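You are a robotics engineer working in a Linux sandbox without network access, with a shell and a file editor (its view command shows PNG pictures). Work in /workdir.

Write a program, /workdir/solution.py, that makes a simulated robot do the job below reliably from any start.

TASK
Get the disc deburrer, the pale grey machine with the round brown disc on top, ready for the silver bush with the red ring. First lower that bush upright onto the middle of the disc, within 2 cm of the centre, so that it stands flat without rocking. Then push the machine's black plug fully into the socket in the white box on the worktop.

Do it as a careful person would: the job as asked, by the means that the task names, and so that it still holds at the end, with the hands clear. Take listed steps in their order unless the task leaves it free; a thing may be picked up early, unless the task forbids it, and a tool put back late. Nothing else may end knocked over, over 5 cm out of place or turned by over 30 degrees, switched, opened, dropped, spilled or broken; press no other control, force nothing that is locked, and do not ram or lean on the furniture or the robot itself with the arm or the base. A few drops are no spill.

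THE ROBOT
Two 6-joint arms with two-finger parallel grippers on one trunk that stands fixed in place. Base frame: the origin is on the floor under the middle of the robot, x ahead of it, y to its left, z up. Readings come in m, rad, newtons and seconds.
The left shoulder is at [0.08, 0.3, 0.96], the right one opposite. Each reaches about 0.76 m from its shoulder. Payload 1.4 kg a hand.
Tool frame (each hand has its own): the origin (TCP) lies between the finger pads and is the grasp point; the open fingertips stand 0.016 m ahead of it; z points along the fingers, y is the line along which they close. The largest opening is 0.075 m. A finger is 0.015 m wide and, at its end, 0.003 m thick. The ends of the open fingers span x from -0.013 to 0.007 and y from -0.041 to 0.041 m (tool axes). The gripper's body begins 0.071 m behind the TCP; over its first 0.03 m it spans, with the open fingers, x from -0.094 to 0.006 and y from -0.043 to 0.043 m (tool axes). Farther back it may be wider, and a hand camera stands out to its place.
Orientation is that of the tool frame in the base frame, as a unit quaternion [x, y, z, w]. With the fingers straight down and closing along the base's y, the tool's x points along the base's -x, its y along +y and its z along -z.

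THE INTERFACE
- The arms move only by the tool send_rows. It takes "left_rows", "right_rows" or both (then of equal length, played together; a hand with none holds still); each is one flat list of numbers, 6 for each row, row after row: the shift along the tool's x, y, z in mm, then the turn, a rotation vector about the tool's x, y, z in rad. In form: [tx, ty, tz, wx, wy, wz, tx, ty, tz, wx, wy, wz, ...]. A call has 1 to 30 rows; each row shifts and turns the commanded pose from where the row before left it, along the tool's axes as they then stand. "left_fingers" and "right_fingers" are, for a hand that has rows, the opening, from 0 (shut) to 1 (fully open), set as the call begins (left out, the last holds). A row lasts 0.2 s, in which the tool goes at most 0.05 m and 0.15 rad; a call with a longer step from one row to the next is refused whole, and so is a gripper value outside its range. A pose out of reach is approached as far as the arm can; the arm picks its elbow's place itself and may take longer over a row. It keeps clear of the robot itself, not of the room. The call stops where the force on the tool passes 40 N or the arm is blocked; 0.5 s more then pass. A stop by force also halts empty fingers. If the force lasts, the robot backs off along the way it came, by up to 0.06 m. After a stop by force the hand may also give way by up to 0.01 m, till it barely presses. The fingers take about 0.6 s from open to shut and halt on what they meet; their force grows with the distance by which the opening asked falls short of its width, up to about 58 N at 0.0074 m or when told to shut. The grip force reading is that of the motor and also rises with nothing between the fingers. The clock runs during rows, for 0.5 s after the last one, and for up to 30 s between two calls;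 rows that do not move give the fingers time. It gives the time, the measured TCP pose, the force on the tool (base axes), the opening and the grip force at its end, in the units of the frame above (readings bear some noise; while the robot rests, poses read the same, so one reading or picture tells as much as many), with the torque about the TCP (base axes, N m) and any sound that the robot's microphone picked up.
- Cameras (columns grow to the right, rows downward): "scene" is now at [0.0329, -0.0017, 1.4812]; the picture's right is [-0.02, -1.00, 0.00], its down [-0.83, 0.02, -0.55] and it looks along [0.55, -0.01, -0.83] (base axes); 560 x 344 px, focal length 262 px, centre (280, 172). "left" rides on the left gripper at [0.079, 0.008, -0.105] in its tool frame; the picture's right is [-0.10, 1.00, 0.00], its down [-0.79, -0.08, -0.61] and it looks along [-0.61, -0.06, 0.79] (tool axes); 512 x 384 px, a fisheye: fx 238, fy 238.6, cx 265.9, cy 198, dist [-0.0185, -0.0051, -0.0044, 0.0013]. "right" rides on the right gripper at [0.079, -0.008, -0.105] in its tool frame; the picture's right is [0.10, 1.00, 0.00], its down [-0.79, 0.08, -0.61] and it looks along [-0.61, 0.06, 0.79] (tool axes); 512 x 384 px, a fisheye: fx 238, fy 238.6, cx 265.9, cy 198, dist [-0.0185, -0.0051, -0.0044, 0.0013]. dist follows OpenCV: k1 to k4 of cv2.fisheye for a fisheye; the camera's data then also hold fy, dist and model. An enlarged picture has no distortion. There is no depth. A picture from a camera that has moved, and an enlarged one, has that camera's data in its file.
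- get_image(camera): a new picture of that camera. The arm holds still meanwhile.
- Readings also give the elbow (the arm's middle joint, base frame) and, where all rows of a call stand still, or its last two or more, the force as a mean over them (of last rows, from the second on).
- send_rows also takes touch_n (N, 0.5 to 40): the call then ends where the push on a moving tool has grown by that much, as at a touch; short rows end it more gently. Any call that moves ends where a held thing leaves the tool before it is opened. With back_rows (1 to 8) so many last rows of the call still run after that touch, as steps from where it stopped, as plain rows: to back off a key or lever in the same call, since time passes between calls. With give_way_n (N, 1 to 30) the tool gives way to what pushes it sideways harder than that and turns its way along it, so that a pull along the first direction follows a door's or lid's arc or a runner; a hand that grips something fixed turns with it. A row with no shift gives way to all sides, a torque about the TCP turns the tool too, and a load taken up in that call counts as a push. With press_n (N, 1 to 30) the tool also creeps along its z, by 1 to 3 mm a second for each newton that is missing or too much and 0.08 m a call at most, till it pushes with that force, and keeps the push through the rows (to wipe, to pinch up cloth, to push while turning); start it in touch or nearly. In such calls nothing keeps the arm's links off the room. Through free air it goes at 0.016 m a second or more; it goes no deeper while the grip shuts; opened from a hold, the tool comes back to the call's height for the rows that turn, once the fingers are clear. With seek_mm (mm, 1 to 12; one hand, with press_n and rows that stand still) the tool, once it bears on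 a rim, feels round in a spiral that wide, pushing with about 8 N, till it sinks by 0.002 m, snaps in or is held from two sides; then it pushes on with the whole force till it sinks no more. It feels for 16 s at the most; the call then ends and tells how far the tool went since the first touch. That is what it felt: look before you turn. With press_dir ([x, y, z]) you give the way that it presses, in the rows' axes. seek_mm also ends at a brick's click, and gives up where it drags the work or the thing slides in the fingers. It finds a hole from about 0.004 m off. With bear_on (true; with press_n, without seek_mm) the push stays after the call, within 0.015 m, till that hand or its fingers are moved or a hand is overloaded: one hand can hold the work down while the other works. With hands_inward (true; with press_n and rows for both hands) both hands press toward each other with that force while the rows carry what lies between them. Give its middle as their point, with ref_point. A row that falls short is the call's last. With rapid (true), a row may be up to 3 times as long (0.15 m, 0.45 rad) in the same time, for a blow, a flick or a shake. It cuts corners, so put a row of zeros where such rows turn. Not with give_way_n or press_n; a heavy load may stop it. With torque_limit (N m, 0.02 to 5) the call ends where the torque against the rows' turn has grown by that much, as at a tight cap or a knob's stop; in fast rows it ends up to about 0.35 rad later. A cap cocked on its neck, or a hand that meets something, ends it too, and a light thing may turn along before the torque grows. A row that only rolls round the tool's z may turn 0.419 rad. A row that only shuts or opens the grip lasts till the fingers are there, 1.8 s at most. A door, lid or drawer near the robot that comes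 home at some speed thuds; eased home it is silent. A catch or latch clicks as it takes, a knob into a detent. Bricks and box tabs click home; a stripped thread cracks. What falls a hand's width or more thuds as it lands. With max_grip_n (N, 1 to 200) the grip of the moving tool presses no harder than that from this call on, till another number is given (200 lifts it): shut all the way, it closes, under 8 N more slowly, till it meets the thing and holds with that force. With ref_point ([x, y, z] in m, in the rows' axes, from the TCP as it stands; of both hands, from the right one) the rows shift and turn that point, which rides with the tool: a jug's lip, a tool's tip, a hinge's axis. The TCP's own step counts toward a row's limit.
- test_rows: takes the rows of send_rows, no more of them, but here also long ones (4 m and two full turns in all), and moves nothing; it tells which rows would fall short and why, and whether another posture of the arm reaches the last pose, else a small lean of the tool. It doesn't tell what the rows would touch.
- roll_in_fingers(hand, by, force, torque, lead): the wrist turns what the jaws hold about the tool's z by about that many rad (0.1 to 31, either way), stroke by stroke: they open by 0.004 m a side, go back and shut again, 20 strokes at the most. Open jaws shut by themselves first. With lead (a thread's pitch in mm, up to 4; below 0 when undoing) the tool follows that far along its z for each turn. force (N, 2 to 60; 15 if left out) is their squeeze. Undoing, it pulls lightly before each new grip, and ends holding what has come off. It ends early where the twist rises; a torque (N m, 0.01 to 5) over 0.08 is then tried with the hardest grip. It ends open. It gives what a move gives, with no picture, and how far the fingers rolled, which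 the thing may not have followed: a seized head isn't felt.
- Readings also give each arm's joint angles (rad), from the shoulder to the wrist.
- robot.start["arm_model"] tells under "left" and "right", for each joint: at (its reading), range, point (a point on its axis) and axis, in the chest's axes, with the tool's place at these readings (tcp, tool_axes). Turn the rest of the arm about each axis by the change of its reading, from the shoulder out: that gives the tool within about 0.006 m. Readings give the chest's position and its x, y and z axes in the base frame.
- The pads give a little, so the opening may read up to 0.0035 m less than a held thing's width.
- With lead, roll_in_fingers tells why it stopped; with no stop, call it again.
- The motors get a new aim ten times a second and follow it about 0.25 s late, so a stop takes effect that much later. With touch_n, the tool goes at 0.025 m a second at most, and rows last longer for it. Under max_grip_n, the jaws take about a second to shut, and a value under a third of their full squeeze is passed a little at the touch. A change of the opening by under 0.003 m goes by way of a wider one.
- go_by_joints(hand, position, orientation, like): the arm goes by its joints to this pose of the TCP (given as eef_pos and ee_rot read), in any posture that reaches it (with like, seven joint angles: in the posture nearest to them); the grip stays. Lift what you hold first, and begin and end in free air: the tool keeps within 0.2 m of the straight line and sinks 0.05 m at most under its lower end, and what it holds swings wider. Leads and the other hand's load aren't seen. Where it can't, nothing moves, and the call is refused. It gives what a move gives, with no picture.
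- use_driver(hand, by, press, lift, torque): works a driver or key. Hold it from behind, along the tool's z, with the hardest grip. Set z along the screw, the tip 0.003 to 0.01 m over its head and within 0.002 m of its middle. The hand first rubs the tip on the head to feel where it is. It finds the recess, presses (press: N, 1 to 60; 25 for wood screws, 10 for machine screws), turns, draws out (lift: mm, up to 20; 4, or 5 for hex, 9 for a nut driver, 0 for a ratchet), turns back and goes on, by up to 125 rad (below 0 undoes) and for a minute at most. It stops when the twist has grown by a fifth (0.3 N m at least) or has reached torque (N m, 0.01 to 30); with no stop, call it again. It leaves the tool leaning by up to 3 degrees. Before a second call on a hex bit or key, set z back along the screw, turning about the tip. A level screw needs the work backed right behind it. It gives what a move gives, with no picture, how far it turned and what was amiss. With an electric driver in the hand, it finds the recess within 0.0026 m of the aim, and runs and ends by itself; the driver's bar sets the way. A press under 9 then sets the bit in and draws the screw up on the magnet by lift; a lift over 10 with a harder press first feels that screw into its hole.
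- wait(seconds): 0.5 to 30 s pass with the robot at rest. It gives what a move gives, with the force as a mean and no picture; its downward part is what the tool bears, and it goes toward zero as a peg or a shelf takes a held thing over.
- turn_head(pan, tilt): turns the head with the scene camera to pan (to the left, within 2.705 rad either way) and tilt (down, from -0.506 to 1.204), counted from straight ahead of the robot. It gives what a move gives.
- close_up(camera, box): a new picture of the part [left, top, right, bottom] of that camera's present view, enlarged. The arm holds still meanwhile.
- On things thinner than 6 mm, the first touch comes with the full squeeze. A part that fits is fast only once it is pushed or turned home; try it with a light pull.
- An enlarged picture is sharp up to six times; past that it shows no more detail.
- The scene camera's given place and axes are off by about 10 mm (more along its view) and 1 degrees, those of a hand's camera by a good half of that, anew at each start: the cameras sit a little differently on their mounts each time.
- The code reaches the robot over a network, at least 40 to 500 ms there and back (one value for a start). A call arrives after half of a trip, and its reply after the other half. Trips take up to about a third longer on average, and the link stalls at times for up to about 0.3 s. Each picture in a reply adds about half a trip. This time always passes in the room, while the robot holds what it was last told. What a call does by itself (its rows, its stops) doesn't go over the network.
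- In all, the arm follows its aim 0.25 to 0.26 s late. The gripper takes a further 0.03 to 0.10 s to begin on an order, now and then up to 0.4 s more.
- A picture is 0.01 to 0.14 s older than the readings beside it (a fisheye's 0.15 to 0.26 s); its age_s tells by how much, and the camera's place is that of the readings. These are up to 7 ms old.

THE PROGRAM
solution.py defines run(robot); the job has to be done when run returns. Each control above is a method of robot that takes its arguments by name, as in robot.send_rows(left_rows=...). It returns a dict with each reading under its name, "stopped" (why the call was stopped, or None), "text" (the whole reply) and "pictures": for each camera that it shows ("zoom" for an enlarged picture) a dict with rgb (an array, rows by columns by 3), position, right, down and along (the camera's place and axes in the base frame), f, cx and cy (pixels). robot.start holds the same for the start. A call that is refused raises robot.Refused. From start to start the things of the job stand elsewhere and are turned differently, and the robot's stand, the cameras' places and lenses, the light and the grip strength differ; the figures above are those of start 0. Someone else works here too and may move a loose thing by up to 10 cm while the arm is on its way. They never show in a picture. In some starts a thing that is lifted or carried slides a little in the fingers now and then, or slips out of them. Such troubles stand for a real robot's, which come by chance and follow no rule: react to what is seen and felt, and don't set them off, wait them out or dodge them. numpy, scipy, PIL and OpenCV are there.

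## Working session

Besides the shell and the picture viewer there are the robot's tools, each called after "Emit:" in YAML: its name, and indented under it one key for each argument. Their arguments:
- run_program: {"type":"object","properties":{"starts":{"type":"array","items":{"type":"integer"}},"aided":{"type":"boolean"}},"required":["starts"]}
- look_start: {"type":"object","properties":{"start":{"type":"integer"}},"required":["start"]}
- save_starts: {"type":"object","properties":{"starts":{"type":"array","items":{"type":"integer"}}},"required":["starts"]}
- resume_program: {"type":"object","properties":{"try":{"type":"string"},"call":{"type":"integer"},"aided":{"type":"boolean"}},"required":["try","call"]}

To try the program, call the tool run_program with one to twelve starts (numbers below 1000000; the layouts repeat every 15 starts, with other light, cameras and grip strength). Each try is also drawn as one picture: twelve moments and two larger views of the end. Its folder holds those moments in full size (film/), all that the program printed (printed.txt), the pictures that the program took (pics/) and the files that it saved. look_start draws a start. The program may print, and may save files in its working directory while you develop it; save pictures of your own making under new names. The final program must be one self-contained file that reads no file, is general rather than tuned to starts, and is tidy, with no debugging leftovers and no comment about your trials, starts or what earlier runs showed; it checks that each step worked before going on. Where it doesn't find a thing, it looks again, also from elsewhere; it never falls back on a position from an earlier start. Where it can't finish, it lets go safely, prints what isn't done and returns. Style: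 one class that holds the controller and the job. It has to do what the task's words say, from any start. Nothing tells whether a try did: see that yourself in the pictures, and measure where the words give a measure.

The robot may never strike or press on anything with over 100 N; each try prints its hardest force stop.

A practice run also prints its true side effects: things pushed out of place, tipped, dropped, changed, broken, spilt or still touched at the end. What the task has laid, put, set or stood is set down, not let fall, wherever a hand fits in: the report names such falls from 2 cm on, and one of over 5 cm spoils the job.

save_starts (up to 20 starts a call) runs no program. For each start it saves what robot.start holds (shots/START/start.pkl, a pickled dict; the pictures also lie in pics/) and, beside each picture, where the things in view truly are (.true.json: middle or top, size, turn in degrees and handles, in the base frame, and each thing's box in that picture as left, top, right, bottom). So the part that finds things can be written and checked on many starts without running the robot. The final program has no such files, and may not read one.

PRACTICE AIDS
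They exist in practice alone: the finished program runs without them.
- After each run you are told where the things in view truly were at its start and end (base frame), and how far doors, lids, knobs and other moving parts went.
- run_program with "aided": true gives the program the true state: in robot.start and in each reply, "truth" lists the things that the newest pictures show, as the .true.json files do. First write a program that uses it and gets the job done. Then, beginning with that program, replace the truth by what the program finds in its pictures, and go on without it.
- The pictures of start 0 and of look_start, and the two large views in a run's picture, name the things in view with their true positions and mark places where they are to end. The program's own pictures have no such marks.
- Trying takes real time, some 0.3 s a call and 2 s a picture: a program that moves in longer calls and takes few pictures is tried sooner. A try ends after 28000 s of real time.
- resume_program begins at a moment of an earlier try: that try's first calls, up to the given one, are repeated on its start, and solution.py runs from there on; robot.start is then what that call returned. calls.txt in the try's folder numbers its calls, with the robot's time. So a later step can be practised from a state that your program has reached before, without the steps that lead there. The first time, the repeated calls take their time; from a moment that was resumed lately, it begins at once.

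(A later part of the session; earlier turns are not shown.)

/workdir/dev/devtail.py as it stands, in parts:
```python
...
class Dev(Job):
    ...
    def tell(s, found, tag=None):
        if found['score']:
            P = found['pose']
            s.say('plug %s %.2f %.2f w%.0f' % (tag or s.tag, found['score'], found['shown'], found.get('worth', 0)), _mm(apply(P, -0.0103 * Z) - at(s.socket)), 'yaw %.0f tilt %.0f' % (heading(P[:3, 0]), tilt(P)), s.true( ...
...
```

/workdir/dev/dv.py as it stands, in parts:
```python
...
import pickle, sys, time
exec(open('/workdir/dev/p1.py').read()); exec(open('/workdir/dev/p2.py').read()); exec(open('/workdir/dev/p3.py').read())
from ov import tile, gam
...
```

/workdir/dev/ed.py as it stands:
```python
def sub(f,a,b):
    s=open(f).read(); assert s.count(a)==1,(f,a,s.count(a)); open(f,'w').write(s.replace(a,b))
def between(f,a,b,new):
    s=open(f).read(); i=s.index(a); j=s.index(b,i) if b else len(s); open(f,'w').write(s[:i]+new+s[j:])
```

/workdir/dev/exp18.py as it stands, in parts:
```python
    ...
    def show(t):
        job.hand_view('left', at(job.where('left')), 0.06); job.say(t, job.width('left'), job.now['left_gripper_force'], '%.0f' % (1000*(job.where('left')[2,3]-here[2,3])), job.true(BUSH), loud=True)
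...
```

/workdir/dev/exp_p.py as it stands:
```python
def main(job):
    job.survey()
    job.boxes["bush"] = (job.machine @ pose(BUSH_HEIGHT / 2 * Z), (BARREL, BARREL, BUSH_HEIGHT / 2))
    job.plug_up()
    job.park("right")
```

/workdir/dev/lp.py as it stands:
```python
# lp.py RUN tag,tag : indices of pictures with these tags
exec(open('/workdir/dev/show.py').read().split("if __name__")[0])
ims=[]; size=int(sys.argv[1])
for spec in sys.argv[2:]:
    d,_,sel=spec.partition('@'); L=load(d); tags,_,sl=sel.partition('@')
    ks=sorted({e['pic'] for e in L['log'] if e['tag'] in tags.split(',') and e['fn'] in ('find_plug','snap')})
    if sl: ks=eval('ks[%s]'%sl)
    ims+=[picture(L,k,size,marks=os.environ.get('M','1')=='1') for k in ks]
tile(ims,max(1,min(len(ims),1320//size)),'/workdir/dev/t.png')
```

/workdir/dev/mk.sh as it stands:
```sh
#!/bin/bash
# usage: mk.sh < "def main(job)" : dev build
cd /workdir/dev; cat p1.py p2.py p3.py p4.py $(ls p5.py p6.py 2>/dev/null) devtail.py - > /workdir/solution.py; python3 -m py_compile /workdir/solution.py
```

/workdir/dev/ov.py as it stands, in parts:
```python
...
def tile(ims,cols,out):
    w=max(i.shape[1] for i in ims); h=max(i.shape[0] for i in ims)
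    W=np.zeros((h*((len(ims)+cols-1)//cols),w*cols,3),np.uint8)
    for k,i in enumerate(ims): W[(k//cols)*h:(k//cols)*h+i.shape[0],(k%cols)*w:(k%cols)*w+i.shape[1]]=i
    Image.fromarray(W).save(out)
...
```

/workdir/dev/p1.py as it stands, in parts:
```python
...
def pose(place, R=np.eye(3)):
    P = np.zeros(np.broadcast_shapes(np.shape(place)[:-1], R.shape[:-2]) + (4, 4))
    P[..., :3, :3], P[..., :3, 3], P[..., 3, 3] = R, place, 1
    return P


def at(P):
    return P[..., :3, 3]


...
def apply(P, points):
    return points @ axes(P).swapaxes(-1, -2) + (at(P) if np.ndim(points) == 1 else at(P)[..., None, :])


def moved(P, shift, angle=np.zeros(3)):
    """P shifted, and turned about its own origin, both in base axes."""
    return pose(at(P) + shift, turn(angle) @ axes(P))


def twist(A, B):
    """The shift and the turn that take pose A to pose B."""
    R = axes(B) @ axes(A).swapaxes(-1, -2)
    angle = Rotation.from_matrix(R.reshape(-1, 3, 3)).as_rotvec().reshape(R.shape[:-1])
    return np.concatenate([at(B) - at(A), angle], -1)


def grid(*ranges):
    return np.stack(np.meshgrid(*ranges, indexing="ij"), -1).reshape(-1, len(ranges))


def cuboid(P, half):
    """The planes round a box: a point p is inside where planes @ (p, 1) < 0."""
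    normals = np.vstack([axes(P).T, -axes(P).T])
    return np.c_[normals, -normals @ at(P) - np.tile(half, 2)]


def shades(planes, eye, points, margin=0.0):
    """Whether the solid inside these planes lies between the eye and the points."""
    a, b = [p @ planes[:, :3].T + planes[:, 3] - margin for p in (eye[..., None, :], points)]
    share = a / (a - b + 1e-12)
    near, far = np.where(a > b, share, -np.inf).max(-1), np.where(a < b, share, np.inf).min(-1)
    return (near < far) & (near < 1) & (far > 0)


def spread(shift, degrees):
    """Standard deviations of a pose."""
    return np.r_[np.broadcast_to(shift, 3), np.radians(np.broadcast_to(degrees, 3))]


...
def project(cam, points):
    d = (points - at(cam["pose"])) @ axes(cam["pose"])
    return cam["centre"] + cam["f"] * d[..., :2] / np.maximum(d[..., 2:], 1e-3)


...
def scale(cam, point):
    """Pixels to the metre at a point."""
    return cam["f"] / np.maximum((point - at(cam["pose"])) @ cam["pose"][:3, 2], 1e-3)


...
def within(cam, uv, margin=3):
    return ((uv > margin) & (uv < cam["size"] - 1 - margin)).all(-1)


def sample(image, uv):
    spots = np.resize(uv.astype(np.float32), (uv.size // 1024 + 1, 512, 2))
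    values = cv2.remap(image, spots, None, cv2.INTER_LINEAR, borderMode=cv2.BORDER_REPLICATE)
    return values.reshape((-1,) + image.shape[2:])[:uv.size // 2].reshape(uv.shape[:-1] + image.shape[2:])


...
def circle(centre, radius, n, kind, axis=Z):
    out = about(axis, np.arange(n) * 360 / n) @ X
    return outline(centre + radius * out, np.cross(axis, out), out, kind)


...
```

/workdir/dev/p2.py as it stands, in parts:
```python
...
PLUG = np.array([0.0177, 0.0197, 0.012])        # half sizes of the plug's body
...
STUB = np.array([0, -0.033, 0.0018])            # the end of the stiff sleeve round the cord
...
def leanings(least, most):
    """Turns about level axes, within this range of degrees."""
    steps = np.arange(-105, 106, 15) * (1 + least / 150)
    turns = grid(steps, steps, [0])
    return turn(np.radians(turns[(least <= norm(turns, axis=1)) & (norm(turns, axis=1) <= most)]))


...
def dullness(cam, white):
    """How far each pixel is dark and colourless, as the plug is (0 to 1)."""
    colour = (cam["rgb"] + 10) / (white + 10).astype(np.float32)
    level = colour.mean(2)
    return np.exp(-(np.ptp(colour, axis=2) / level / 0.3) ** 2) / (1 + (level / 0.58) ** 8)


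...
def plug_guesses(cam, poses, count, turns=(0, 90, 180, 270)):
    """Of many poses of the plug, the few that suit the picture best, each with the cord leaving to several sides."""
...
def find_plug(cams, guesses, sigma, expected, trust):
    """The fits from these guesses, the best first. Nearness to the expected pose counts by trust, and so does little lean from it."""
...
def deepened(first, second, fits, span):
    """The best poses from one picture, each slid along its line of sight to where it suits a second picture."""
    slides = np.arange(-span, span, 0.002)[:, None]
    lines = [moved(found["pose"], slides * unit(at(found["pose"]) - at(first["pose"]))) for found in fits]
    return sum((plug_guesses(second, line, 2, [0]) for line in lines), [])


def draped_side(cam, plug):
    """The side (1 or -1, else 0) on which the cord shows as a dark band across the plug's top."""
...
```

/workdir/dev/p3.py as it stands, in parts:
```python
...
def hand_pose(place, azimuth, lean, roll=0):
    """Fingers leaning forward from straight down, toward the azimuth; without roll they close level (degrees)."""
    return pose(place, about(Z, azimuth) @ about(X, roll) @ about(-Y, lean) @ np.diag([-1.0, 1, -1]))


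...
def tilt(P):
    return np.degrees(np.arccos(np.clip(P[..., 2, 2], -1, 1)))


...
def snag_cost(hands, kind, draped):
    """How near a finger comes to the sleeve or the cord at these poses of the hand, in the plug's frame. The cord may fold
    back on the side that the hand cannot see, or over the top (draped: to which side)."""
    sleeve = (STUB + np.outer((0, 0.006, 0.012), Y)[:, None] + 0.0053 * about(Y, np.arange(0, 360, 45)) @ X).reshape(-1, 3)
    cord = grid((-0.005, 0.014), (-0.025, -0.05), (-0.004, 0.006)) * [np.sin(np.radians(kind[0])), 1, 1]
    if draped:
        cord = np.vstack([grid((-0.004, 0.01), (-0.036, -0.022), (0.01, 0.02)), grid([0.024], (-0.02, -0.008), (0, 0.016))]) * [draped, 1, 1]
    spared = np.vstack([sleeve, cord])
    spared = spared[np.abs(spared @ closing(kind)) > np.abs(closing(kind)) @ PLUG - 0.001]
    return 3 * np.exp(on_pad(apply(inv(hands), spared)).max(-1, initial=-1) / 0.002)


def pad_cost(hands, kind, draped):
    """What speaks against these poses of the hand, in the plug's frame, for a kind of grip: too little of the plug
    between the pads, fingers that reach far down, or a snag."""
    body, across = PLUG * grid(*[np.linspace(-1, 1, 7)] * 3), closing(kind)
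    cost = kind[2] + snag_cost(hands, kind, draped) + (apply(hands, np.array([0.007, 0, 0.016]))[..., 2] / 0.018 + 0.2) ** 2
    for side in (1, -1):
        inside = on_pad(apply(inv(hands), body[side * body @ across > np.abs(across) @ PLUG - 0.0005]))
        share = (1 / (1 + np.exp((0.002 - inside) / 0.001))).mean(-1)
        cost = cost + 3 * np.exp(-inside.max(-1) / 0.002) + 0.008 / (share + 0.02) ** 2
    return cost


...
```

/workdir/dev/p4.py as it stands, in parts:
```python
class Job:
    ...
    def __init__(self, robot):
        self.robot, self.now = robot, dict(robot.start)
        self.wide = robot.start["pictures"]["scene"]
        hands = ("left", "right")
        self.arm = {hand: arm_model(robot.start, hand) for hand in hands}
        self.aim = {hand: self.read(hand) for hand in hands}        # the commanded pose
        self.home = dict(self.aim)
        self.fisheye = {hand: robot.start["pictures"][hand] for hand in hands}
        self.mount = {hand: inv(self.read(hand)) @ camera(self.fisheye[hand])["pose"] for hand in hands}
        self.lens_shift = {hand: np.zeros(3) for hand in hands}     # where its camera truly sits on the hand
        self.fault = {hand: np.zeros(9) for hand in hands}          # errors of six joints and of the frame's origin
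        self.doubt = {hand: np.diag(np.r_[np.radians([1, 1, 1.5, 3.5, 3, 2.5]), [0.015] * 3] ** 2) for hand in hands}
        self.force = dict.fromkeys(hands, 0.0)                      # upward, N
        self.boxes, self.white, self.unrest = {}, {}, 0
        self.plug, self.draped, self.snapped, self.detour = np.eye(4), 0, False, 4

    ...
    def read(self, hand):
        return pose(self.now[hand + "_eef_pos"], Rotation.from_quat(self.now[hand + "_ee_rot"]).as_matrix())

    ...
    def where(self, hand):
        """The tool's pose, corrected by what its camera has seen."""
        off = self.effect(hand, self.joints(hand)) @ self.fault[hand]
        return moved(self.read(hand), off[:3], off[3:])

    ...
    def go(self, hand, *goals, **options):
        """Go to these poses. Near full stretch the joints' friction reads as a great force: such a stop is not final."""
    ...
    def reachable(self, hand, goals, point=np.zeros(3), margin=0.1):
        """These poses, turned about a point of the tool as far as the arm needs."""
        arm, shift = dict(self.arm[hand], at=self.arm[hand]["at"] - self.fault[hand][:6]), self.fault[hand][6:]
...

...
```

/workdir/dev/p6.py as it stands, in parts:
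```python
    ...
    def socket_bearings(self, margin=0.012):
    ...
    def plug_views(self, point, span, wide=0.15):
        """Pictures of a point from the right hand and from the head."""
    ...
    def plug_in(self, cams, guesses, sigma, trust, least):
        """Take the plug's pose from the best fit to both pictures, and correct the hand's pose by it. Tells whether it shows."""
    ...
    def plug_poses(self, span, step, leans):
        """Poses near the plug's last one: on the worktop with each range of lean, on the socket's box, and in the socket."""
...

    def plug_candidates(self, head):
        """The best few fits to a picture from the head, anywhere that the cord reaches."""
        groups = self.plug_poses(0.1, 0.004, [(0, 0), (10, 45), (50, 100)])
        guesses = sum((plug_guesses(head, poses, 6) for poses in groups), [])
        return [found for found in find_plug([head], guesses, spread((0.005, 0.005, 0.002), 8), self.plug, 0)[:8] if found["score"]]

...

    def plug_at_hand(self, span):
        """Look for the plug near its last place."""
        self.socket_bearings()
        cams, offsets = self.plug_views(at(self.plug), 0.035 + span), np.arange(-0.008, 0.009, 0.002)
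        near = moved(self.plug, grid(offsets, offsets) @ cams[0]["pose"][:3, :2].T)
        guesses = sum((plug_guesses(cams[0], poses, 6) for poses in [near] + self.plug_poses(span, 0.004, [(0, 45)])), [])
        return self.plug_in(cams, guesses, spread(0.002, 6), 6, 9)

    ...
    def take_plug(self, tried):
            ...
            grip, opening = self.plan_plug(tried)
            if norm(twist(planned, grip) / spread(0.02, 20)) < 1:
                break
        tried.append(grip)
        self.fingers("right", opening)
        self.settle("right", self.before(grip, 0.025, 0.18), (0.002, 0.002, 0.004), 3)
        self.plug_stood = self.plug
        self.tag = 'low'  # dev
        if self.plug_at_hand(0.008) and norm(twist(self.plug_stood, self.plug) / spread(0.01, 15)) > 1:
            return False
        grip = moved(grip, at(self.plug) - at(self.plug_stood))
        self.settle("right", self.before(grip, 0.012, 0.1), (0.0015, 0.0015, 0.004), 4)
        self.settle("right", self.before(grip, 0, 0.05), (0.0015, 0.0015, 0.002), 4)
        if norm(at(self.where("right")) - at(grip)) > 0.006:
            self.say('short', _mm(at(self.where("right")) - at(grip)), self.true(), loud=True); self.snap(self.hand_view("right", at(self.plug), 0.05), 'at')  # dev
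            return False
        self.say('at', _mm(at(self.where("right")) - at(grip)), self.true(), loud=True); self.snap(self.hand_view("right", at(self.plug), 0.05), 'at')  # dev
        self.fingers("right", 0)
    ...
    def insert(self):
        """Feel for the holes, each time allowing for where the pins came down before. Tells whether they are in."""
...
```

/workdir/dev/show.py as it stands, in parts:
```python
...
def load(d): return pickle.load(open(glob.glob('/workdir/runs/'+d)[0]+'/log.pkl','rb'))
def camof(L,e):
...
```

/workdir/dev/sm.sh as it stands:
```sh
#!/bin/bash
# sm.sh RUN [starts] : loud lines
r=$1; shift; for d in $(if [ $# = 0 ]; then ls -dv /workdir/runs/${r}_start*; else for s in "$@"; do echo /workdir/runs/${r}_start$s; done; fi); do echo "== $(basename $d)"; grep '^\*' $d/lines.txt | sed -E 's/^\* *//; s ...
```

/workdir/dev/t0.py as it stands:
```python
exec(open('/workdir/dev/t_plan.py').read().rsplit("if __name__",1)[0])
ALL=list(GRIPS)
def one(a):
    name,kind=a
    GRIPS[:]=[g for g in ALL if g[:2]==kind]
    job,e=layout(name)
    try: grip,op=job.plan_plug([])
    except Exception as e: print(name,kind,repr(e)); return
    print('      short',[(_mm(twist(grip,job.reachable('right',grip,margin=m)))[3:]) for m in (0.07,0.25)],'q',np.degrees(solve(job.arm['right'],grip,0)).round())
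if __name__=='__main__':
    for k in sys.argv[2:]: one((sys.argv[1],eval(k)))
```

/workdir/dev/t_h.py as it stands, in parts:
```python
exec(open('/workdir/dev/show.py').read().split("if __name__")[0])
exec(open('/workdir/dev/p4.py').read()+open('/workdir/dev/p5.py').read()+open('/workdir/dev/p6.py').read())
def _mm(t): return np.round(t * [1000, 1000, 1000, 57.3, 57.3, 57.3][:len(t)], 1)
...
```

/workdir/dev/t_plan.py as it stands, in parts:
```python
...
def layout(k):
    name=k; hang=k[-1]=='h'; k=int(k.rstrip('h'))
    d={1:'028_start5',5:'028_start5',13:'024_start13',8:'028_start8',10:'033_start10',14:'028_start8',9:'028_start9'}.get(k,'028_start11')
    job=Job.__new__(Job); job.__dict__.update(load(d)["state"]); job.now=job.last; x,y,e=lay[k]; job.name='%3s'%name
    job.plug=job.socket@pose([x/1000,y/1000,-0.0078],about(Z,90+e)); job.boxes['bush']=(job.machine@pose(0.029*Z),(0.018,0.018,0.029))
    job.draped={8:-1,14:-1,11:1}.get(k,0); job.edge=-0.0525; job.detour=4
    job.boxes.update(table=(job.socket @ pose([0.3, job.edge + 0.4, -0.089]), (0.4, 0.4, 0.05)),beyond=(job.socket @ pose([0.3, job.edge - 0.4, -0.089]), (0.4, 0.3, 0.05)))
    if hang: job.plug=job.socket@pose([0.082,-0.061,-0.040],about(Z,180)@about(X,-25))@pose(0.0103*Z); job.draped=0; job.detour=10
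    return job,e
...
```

```bash
cd /workdir/dev; W=140 bash sm.sh 072
```

```text
== 072_start0
16 plan e -90 kind (90, 0) lean 30 yaw 0 roll -15 az 1 open 51 slant 0.5 cost 7.14 [-21.9 0 15.4]
22 plan e -90 kind (90, 0) lean 30 yaw 0 roll -15 az 1 open 51 slant 0.4 cost 6.68 [-22.9 0 13.1]
36 at [2.6 -2.5 0.9] T [75 29 -18] yaw 0 tilt 0
39 width 39.3 for 39.4 T [74 32 -17] yaw -3 tilt 12
44 seating 2.03 resting 59.89
66 aimed [0.4 0.2 7.1] T [-3 -1 29] yaw 90 tilt 10
74 pushed 10 [0.4 -0.4 -5.2] sunk 5.2 T [-3 -1 17] yaw 90 tilt 9
81 pushed 16 [0.4 -0.3 -6.2] sunk 6.1 T [-3 -1 16] yaw 90 tilt 8
82 open T [-1 -1 16] yaw 90 tilt 5
88 sunk 6.7 T [-1 -2 16] yaw 90 tilt 6
100 tip [0.4 2.5 27.8] T [0 0 7] yaw 90 tilt 1
101 right False the arm was blocked ['heard: snap']
101 pressed [0.0, 0.9, 4.9] [3.2 2.8 26.3] T [0 0 3] yaw 90 tilt 0
103 open T [0 0 3] yaw 90 tilt 0
109 sunk 19.8 T [0 0 3] yaw 90 tilt 0
109 DONE T [0 0 3] yaw 90 tilt 0
== 072_start11
16 plan e 121 kind (0, -32) lean 25 yaw 0 roll 5 az 120 open 56 slant 0.6 cost 4.52 [4 10.4 6.3]
23 plan e 123 kind (0, -32) lean 25 yaw -6 roll 5 az 114 open 59 slant 0.6 cost 4.58 [4.4 8.6 7 ]
39 at [4.9 1.4 2.5] T [136 70 -13] yaw -148 tilt 94
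42 width 4.9 for 42.7 T [133 66 -20] yaw -153 tilt 90
43 open T [135 68 -16] yaw -110 tilt 80
65 GAVE UP the plug is not to be seen
== 072_start14
16 plan e 193 kind (270, 0) lean 15 yaw 6 roll 5 az 109 open 64 slant 0.4 cost 4.77 [27.4 -0 7.3]
22 plan e 193 kind (270, 0) lean 15 yaw 6 roll 5 az 109 open 64 slant 0.4 cost 4.53 [27.4 -0 7.3]
35 at [-0 0.1 -1.3] T [87 -32 -18] yaw -77 tilt 7
38 width 38.9 for 39.4 T [95 -31 -17] yaw -83 tilt 8
39 right False the held thing left the tool; the commanded pose is no []
45 open T [98 -59 -20] yaw -114 tilt 52
67 GAVE UP the plug is not to be seen
```

```bash
cd /workdir/dev; sed -n 1,22p ../runs/072_start11/lines.txt | cut -c1-150; M=0 python3 lp.py 330 '072_start11@head2,hover,low,at@:8' '072_start14@at,head2@2:6'
```

```text
  12  20.8 bearings right True 0.65 1.00 [-24.2  -2.   -4.6   1.    3.5  -2.6]
  14  20.8 plug head 0.76 0.88 w30 [107.6  25.3 -18.1] yaw -148 tilt 3 TRUE [109.  26. -18.] yaw -148.0 tilt 0
  16  20.8 plug head2 0.64 0.93 w49 [109.9  24.5 -20.6] yaw -150 tilt 1 TRUE [109.  26. -18.] yaw -148.0 tilt 0
* 16  20.8 plan e 121 kind (0, -32) lean 25 yaw 0 roll 5 az 120 open 56 slant 0.6 gap 2.3 pads 1.9 seat 1.2 cost 4.52 [ 4.  10.4  6.3]
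  19  61.9 settle right True 1 [ 1.5 -0.1  1.3  0.  -0.2  0.2] lead [-1.1  2.  -6.4 -0.3  0.6  0.3]
  21  63.5 bearings right True 0.73 0.42 [-0.6  0.7 -0.2  0.2 -0.1 -0.8]
  23  63.5 plug hover 0.62 0.87 w41 [109.6  24.7 -19.9] yaw -148 tilt 3 TRUE [109.  26. -18.] yaw -148.0 tilt 0
* 23  63.5 plan e 123 kind (0, -32) lean 25 yaw -6 roll 5 az 114 open 59 slant 0.6 gap 2.3 pads 2.1 seat 1.2 cost 4.58 [4.4 8.6 7. ]
  27  85.6 settle right False 3 [ 0.1 -1.9  4.4 -0.2  0.  -0.3] lead [ -0.6   7.4 -10.1   0.6   0.4   0.8]
  29  87.2 bearings right True 0.51 0.44 [ 0.1 -0.5 -0.1 -0.2 -0.  -0.1]
  31  87.2 plug low 0.26 0.76 w-3 [108.   23.8 -22.2] yaw -149 tilt 2 TRUE [132.  50. -18.] yaw -120.0 tilt 48
  35  99.7 settle right False 4 [ 6.7 -2.   6.2  0.  -1.8 -0.1] lead [-19.   20.4 -34.2   0.9   5.9   2.4]
  39 106.0 settle right False 4 [ 4.9  1.4  2.5  0.2 -1.2  0.2] lead [-37.2  18.9 -45.9   0.6  10.6   1.8]
* 39 106.0 at [4.9 1.4 2.5] TRUE [136.  70. -13.] yaw -148.0 tilt 94
* 42 110.4 width 4.9 for 42.7 TRUE [133.  66. -20.] yaw -153.0 tilt 90
* 43 112.3 open TRUE [135.  68. -16.] yaw -110.0 tilt 80
  47 122.2 bearings right True 0.75 1.00 [-0.8  2.1  1.2  0.  -0.2  0.4]
  49 122.2 plug head 0.51 0.77 w7 [ 82.9  34.1 -18. ] yaw 108 tilt 23 TRUE [135.  61. -17.] yaw -100.0 tilt 72
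  51 122.2 plug head2 0.44 0.56 w3 [ 2.  47.6 60. ] yaw 104 tilt 9 TRUE [135.  61. -17.] yaw -100.0 tilt 72
  54 153.2 bearings right True 0.64 0.91 [-1.1 -2.   0.2  0.   0.2 -0.1]
  56 153.2 plug head 0.56 0.61 w7 [ 82.7  34.  -18.1] yaw -73 tilt 21 TRUE [135.  61. -17.] yaw -100.0 tilt 72
  58 153.2 plug head2 0.39 0.76 w2 [ 83.9  33.7 -19.3] yaw 108 tilt 22 TRUE [135.  61. -17.] yaw -100.0 tilt 72
```

View /workdir/dev/t.png

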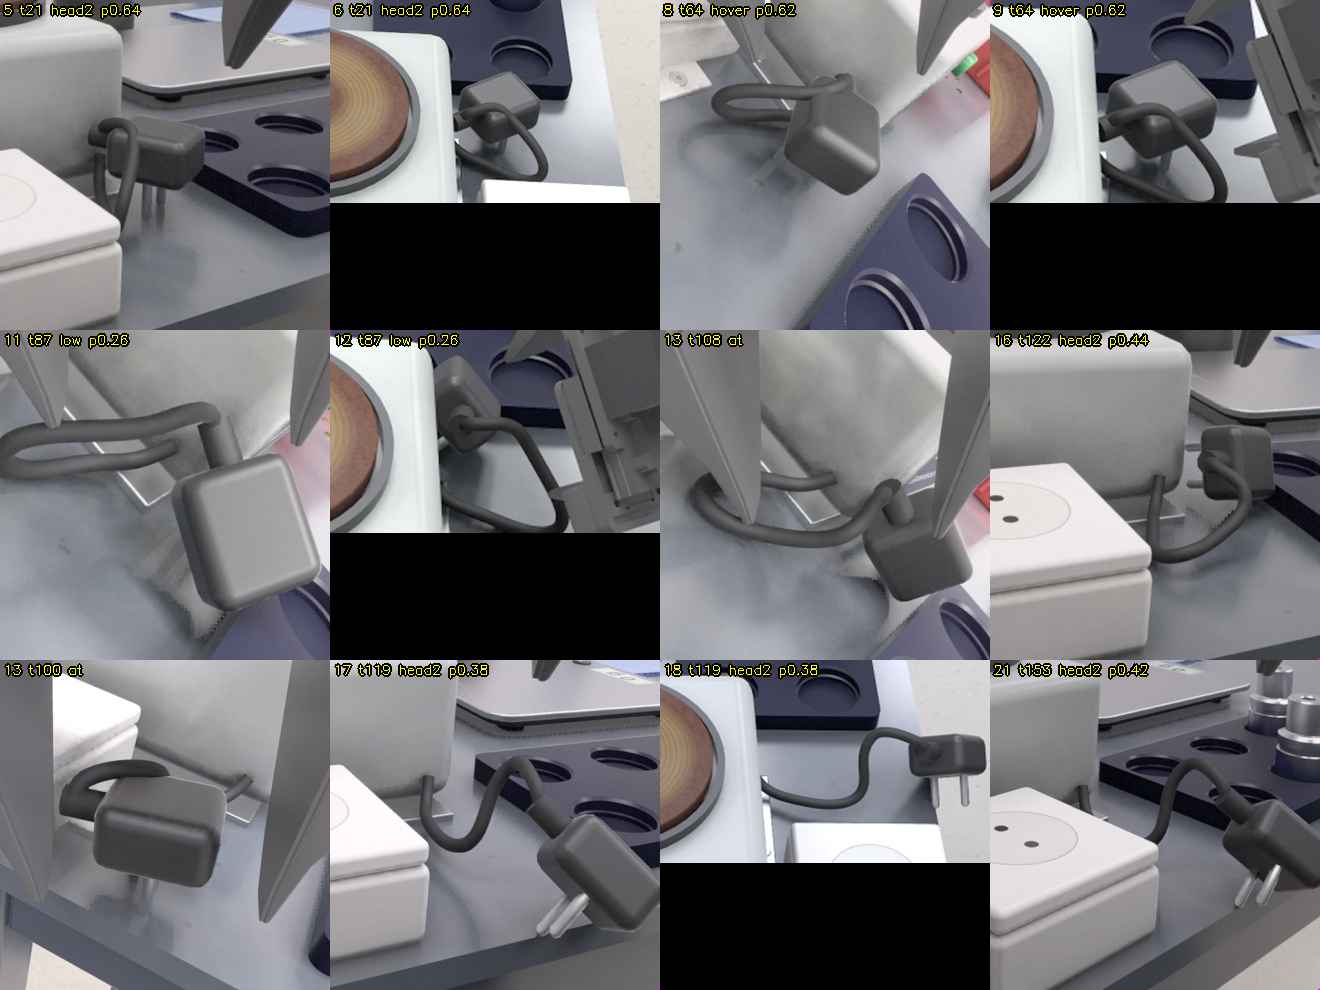

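```bash
cd /workdir/dev; cat > t_k.py <<'EOF'
exec(open('/workdir/dev/show.py').read().split("if __name__")[0])
def views(run,tags,n):
    L=load(run); es=[e for e in L['log'] if e['fn']=='find_plug' and e['tag'] in tags][:n]; cams=[]
    for e in es:
        c=camof(L,e); c['pose']=moved(c['pose'],-e['out']['shifts'][e['view']]); c['white']=e['white']['scene' if c['size'][1]==344 else 'right']; c['plug']=e['out']['joint']; cams.append(c)
    return L,cams
if __name__=='__main__':
    ims=[]
    for run in sys.argv[1:]:
        L,cams=views(run,('head2','hover'),4)
        for c in cams:
            k=2.6*1000/scale(c,at(c['plug'])); u=project(c,at(c['plug'])); n=330
            M=np.array([[k,0,0],[0,k,0]],float); M[:,2]=n/2-M[:,:2]@u
            g=cv2.warpAffine(np.log(c['grey']),M,(n,n),flags=cv2.INTER_CUBIC,borderMode=cv2.BORDER_REPLICATE)
            cl=cv2.morphologyEx(g,cv2.MORPH_CLOSE,cv2.getStructuringElement(cv2.MORPH_ELLIPSE,(29,29)))
            ims.append(np.dstack([np.clip((cl-g)*400,0,255).astype(np.uint8)]*3))
    tile(ims,4,'t.png')
EOF
OMP_NUM_THREADS=1 python3 t_k.py 072_start11 072_start14 072_start0
```

```text
(no output)
```

View /workdir/dev/t.png

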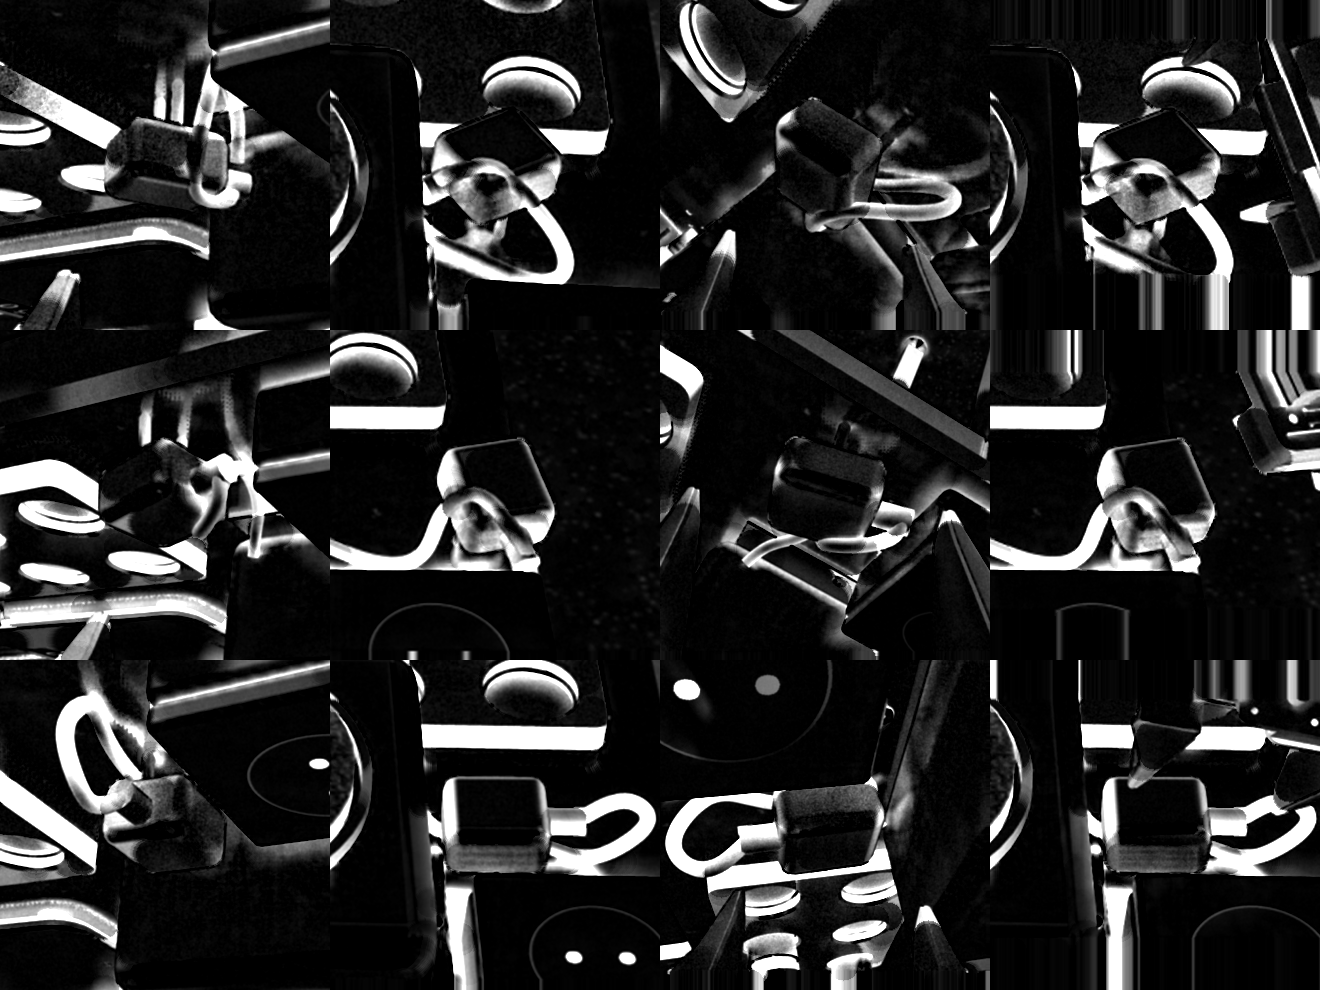

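```bash
cd /workdir/dev; cat > t_k2.py <<'EOF'
exec(open('/workdir/dev/t_k.py').read().rsplit("if __name__",1)[0])
ims=[]
for run in sys.argv[1:]:
    L,cams=views(run,('head2','hover'),4); P=cams[0]['plug']; S=L['state']['socket']
    a=np.arange(-0.07,0.07,0.002); V=grid(a,a,np.arange(-0.028,0.03,0.002)); W=apply(P,V)
    for use in ((0,1),(0,1,2)):
        vals=[]
        for c in [cams[i] for i in use]:
            px=scale(c,at(P)); g=np.log(c['grey'])
            cl=cv2.morphologyEx(g,cv2.MORPH_CLOSE,cv2.getStructuringElement(cv2.MORPH_ELLIPSE,(int(0.012*px)|1,)*2))
            bh=cv2.erode(cl-g,np.ones((int(0.002*px)|1,)*2))*(dullness(c,c['white'])>0.4)
            uv=project(c,W); v=sample(bh.astype(np.float32),uv); hid=~within(c,uv)
            for s in c['screens']+[cuboid(P,PLUG+0.001)]: hid|=shades(s,at(c['pose']),W)
            vals.append(np.where(hid,np.nan,v))
        vals=np.array(vals); m=np.where((~np.isnan(vals)).sum(0)>=2,np.where(np.isnan(vals),9,vals).min(0),0)
        im=np.full((330,330,3),255,np.uint8); px=lambda p:(int(165+p[0]*2300),int(165-p[1]*2300))
        cv2.rectangle(im,px(-PLUG),px(PLUG),(0,0,0),1); cv2.line(im,px([0,-0.02]),px(STUB),(0,0,0),3)
        for p in sorted(V[m>0.15],key=lambda p:p[2]):
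            t=(p[2]+0.028)/0.056; cv2.circle(im,px(p),3,tuple(int(x) for x in cv2.applyColorMap(np.uint8([[255*t]]),cv2.COLORMAP_JET)[0,0][::-1]),-1)
        cv2.putText(im,run+str(use),(3,14),0,0.45,(0,0,0),1); ims.append(im)
        if run[-2:]=='11' and len(use)==3:
            Q=V[m>0.15]
            for z in np.arange(-0.028,0.03,0.004):
                q=Q[(np.abs(Q[:,2]-z)<0.0011)&(Q[:,0]>0.015)&(Q[:,1]>-0.03)]
                if len(q): print(round(z*1000),len(q),np.median(q,0)*1000)
tile(ims,4,'t.png')
EOF
OMP_NUM_THREADS=1 python3 t_k2.py 072_start11 072_start14 072_start0
```

```text
-28 26 [ 30. -10. -28.]
-24 9 [ 38.  -4. -24.]
-20 34 [ 30. -21. -20.]
-16 26 [ 39. -10. -16.]
-12 22 [ 27.   1. -12.]
-8 25 [ 28. -18.  -8.]
-4 7 [38.  0. -4.]
0 6 [ 21. -22.  -0.]
4 15 [ 30. -18.   4.]
8 53 [ 28. -12.   8.]
12 14 [ 33. -10.  12.]
16 6 [27. -5. 16.]
20 3 [30.  0. 20.]
```

View /workdir/dev/t.png

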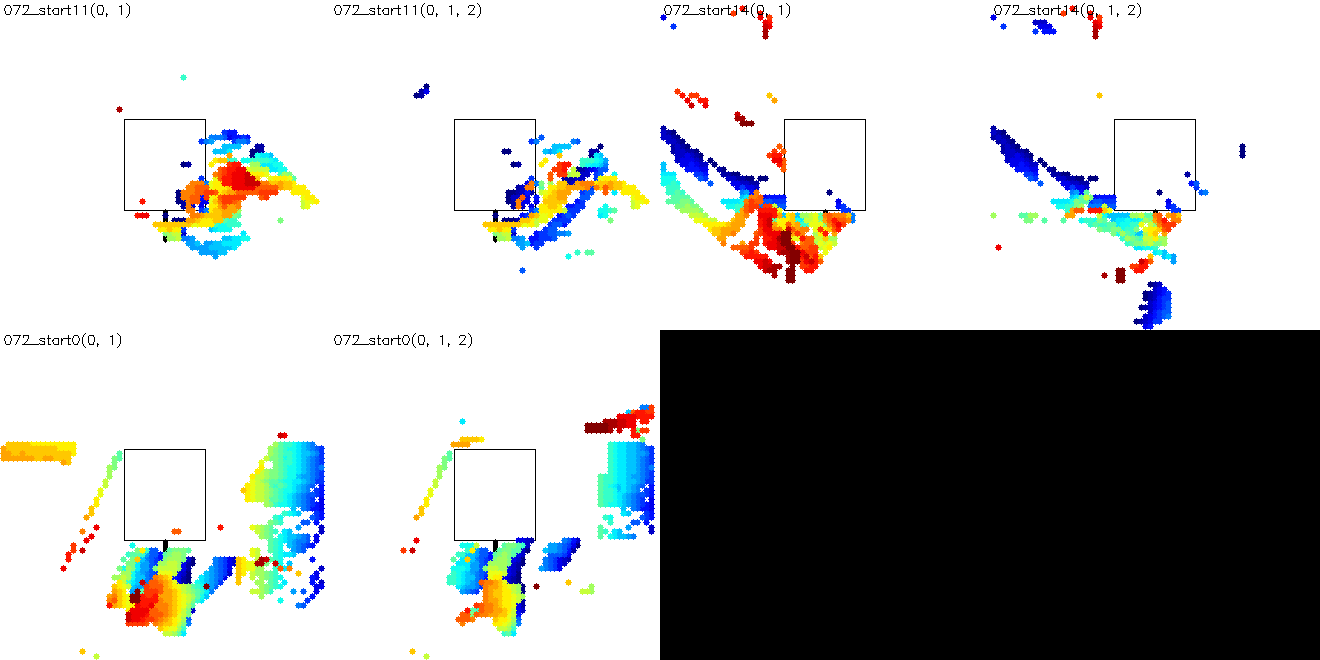

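```bash
cd /workdir/dev; python3 - <<'EOF'
import sys; sys.path.insert(0,'/workdir/dev')
from ed import *
sub('/workdir/dev/p3.py','''        cord = np.vstack([grid((-0.004, 0.01), (-0.036, -0.022), (0.01, 0.02)), grid([0.024], (-0.02, -0.008), (0, 0.016))]) * [draped, 1, 1]
''','''        cord = np.vstack([grid((-0.004, 0.01), (-0.036, -0.022), (0.01, 0.02)), grid([0.024], (-0.02, -0.008), (0, 0.016)),
                          grid([0.04], [0.001], (-0.008, 0.008))]) * [draped, 1, 1]
''')
EOF
OMP_NUM_THREADS=1 python3 t0.py 11 0,0 0,-32 -48,0 270,0 180,0 228,0 &  OMP_NUM_THREADS=1 python3 t0.py 14 180,0 270,0 > /tmp/o14; OMP_NUM_THREADS=1 python3 t0.py 8 0,0 0,-32 228,0 >> /tmp/o14; wait; cat /tmp/o14
```

```text
 11 plan e 122 kind (0, 0) lean -10 yaw 12 roll 15 az 133 open 64 slant 0.6 gap -2.7 pads 3.5 ledge 6.7 cost 36.92 [-0.  22.  18.9]
      short [array([ 2.4, -9.1,  0.3]), array([  6.6, -10.6,  -1.8])] q [  19.   65.   26.   66.   94. -113.]
 11 plan e 122 kind (0, -32) lean 25 yaw 0 roll 5 az 121 open 56 slant 0.6 gap 4.6 pads 3.1 seat 1.1 cost 5.66 [ 4.  26.4  6.3]
      short [array([ 0.2, -0.6, -0. ]), array([ 2.4, -1.4, -1.4])] q [   8.   58.   44.   53.   53. -113.]
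11 (-48, 0) ValueError('zero-size array to reduction operation minimum which has no identity')
 11 plan e 122 kind (270, 0) lean 30 yaw -18 roll -15 az 13 open 60 slant 0.3 gap 0.3 pads 4.7 ledge 4.1 cost 56.20 [-9.9  0.  14.1]
      short [array([  3.5, -11.2,  -0.5]), array([  4.1, -13.2,  -0.6])] q [12. 66. 26. 50. 76.  8.]
 11 plan e 122 kind (180, 0) lean 30 yaw 18 roll -15 az -41 open 69 slant 0.3 gap -3.3 pads 3.3 ledge 8.0 cost 30.73 [ 0.   8.1 18.8]
      short [array([ 1.7, -7. ,  0.2]), array([ 2.2, -9. ,  0.2])] q [ 17.  64.  26.  58. 108.  58.]
 11 plan e 122 kind (228, 0) lean 35 yaw 0 roll -15 az -11 open 64 slant 0.3 gap -4.9 pads 2.0 ledge 4.1 cost 16.31 [ 3.2 -2.9 17.5]
      short [array([ 0.1, -0.2, -0. ]), array([ 0.6, -2.2, -0. ])] q [16. 55. 45. 43. 94. 30.]
 14 plan e 193 kind (180, 0) lean 25 yaw -6 roll 0 az 8 open 58 slant 0.0 gap 22.5 pads 0.5 ledge 4.2 cost 5.17 [ 0.  12.6  8.8]
      short [array([ 0., -0.,  0.]), array([ 0., -0.,  0.])] q [15. 61. 26. 68. 93.  6.]
 14 plan e 193 kind (270, 0) lean 15 yaw 6 roll 10 az 110 open 65 slant 0.3 gap 12.2 pads 3.1 seat 0.9 cost 5.25 [27.9 -0.   9.2]
      short [array([ 0.1, -0.5, -0. ]), array([ 0.5, -2.5, -0. ])] q [ 11.  60.  26.  82.  74. -99.]
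  8 plan e 137 kind (0, 0) lean 5 yaw -6 roll 10 az 132 open 62 slant 0.2 gap 9.7 pads 0.6 seat 0.3 cost 2.38 [-0.  20.1 10.6]
      short [array([ 0.2, -0.6,  0. ]), array([-0.1, -2.9, -0.9])] q [  17.   61.   26.   83.   81. -115.]
  8 plan e 137 kind (0, -32) lean 20 yaw -12 roll -5 az 126 open 62 slant 0.7 gap 0.3 pads 2.2 seat 1.1 cost 5.59 [ 4.4 11.6  7.1]
      short [array([ 0., -0., -0.]), array([-0.1, -0. , -1.3])] q [  11.   46.   57.   61.   61. -115.]
8 (228, 0) ValueError('zero-size array to reduction operation minimum which has no identity')
```

```bash
cd /workdir/runs; for d in $(ls -dv 0[4-7]*_start*); do [ -f $d/lines.txt ] || continue; s=$(grep -E "left the tool" $d/lines.txt | awk '{for(i=1;i<=NF;i++) if($i=="SEND") printf "%s@%s ", $(i+1), $(i-1)}'); b=$(grep -c "bush width" $d/lines.txt); p=$(grep -c -E " width [0-9.]+ for" $d/lines.txt); if [ -n "$s" ]; then echo "$d bushgrips $b pluggrips $p: $s"; fi; done; grep -A3 -B3 "^ *39" 072_start14/calls.txt | cut -c1-260 | tail -8; grep "left the tool" 072_start14/lines.txt
```

```text
046_start2 bushgrips 0 pluggrips 1: right@90.5 
047_start1 bushgrips 0 pluggrips 1: left@44.9 left@78.5 
047_start2 bushgrips 0 pluggrips 0: left@32.6 
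048_start13 bushgrips 0 pluggrips 1: left@101.7 
049_start3 bushgrips 2 pluggrips 1: left@41.4 
049_start8 bushgrips 2 pluggrips 1: left@39.9 
049_start11 bushgrips 1 pluggrips 0: left@44.7 
049_start13 bushgrips 2 pluggrips 1: left@61.5 
055_start11 bushgrips 0 pluggrips 0: left@106.6 
056_start11 bushgrips 0 pluggrips 0: left@122.6 
057_start11 bushgrips 1 pluggrips 0: left@83.6 left@170.1 
058_start14 bushgrips 1 pluggrips 2: right@394.7 
065_start14 bushgrips 0 pluggrips 0: right@155.1 
069_start8 bushgrips 1 pluggrips 2: right@164.8 
069_start11 bushgrips 1 pluggrips 2: right@184.6 
072_start14 bushgrips 0 pluggrips 1: right@103.6 
36 99.9 s wait
37 99.9 s close_up
38 101.6 s send_rows
39 103.6 s send_rows
40 104.6 s send_rows
41 105.8 s wait
42 105.8 s close_up
* 39 103.6 SEND right False stopped in row 8 (right hand): the held thing left the tool; the commanded pose is no []
```

```bash
cd /workdir/dev; grep -E "plug (low|hover|lifted|over|aim|pushed|left)" ../runs/072_start0/lines.txt ../runs/072_start14/lines.txt | cut -d: -f2 | cut -c1-130; python3 - <<'EOF'
import sys; sys.path.insert(0,'/workdir/dev')
from ed import *
sub('/workdir/dev/p2.py','''    steps = np.arange(-105, 106, 15) * (1 + least / 150)
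''','''    steps = np.arange(-6, 7) * 16
''')
f='/workdir/dev/p6.py'
sub(f,'[(0, 0), (10, 45), (50, 100)]','[(0, 0), (10, 40), (40, 66), (66, 100)]')
sub('/workdir/dev/p4.py','np.eye(4), 0, False, 4','np.eye(4), 0, False, 3')
sub('/workdir/dev/p3.py','0.008 / (share','0.01 / (share')
sub('/workdir/dev/t_plan.py','job.detour=4','job.detour=3')
EOF
OMP_NUM_THREADS=1 python3 benchh.py | tail -3; time OMP_NUM_THREADS=1 python3 t_h.py 5 22 30 31 34 37 38 39 40 41 43 45 46 59 61
```

```text
  22  63.6 plug hover 0.73 0.71 w52 [ 74.   31.1 -18.8] yaw 1 tilt 2 TRUE [ 75.  30. -18.] yaw -1.0 tilt 2
  29  87.1 plug low 0.78 0.55 w45 [ 73.3  31.3 -18.2] yaw 0 tilt 2 TRUE [ 75.  30. -18.] yaw -1.0 tilt 2
  44 110.6 plug lifted 0.88 0.39 w38 [55.5 31.5 10.2] yaw 0 tilt 12 TRUE [57. 30. 10.] yaw -2.0 tilt 11
  53 130.2 plug over 0.79 0.50 w40 [-1.5  0.4 30.6] yaw 89 tilt 10 TRUE [-2.  1. 32.] yaw 89.0 tilt 10
  61 142.5 plug aim 0.84 0.51 w46 [-3.  -2.3 22. ] yaw 91 tilt 9 TRUE [-3. -2. 23.] yaw 90.0 tilt 10
  74 166.8 plug pushed 0.81 0.47 w40 [-2.7 -1.1 15.4] yaw 90 tilt 9 TRUE [-3. -1. 17.] yaw 90.0 tilt 9
  81 183.7 plug pushed 0.82 0.48 w41 [-2.3 -1.2 14.5] yaw 91 tilt 8 TRUE [-3. -1. 16.] yaw 90.0 tilt 8
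  88 202.2 plug left 0.75 0.98 w61 [-2.5 -1.7 15.6] yaw 90 tilt 5 TRUE [-1. -2. 16.] yaw 90.0 tilt 6
 109 242.9 plug left 0.74 0.90 w52 [-0.8  0.   2.2] yaw 91 tilt 2 TRUE [0. 0. 3.] yaw 90.0 tilt 0
  22  61.0 plug hover 0.69 0.97 w63 [ 87.6 -31.5 -18.7] yaw -77 tilt 8 TRUE [ 87. -32. -18.] yaw -77.0 tilt 7
  30  84.7 plug low 0.66 0.80 w47 [ 87.5 -31.7 -18.6] yaw -77 tilt 7 TRUE [ 87. -32. -18.] yaw -77.0 tilt 7
071_start14 [ 79. -68. -43.] -162.0 27
072_start11 [135.  61. -17.] -100.0 72
072_start14 [ 98. -59. -20.] -114.0 52
5 046_start4 64 [] 33 mm yaw 102 tilt -55 w6
22 048_start8 43 [4] 5 mm yaw -156 tilt 42 w17
40 067_start11 81 [] 12 mm yaw 0 tilt 1 w23
41 068_start11 50 [2] 8 mm yaw 180 tilt -3 w11
43 069_start0 33 [] 14 mm yaw 26 tilt 18 w10
45 069_start11 43 [1] 5 mm yaw -180 tilt 11 w20
46 069_start11 66 [] 20 mm yaw -147 tilt -63 w10
15 first 8 any 11 t 18.9
real	2m32.043s
user	4m37.620s
sys	0m3.006s
```

```bash
cd /workdir/dev; python3 - <<'EOF'
import sys; sys.path.insert(0,'/workdir/dev')
from ed import *
f='/workdir/dev/p6.py'
between(f,'    def plug_candidates(','    def plug_at_hand(','''    def plug_candidates(self, cam):
        """The best few fits to one picture, anywhere that the cord reaches."""
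        groups = self.plug_poses(0.1, 0.004, [(0, 0), (10, 40), (40, 66), (66, 100)])
        guesses = sum((plug_guesses(cam, poses, 6) for poses in groups), [])
        return [found for found in find_plug([cam], guesses, spread((0.005, 0.005, 0.002), 8), self.plug, 0)[:10] if found["score"]]

    def locate_plug(self):
        """Search for the plug with the hand aside: in the picture of one camera, and for the distance in that of the other."""
        centre = at(self.socket) + [0.06, -0.01, 0]
        for place, azimuth, first in (([-0.03, -0.14, 0.11], 60, 1), ([0.03, -0.13, 0.11], 75, 0), ([-0.08, -0.1, 0.14], 35, 0),
                                      ([0.0, -0.18, 0.07], 65, 1)):
            self.go("right", self.reachable("right", hand_pose(at(self.socket) + place, azimuth, 45), margin=0.25))
            self.tag = 'aside'  # dev
            self.plug = pose(centre)
            if not self.socket_bearings(0.05):
                continue
            self.tag = 'head'  # dev
            wide = self.plug_views(centre, 0.11, 0.3)[first]
            fits = self.plug_candidates(wide)
            if fits:
                self.tell(fits[0])  # dev
                self.tag = 'head2'  # dev
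                cams = self.plug_views(at(fits[0]["pose"]), 0.07, 0.2)
                guesses = [found["pose"] for found in fits] + deepened(wide, cams[1 - first], fits, 0.06)
                if self.plug_in(cams, guesses, spread(0.005, 8), 0, 15):
                    self.draped = draped_side(cams[1], self.plug) * (tilt(self.plug) < 15)
                    return
        raise RuntimeError("the plug is not to be seen")

''')
sub(f,'''        if self.plug_at_hand(0.008) and norm(twist(self.plug_stood, self.plug) / spread(0.01, 15)) > 1:
''','''        if not self.plug_at_hand(0.008) or norm(twist(self.plug_stood, self.plug) / spread(0.01, 15)) > 1:
''')
EOF
bash mk.sh < exp_p.py
```

```text
(no output)
```

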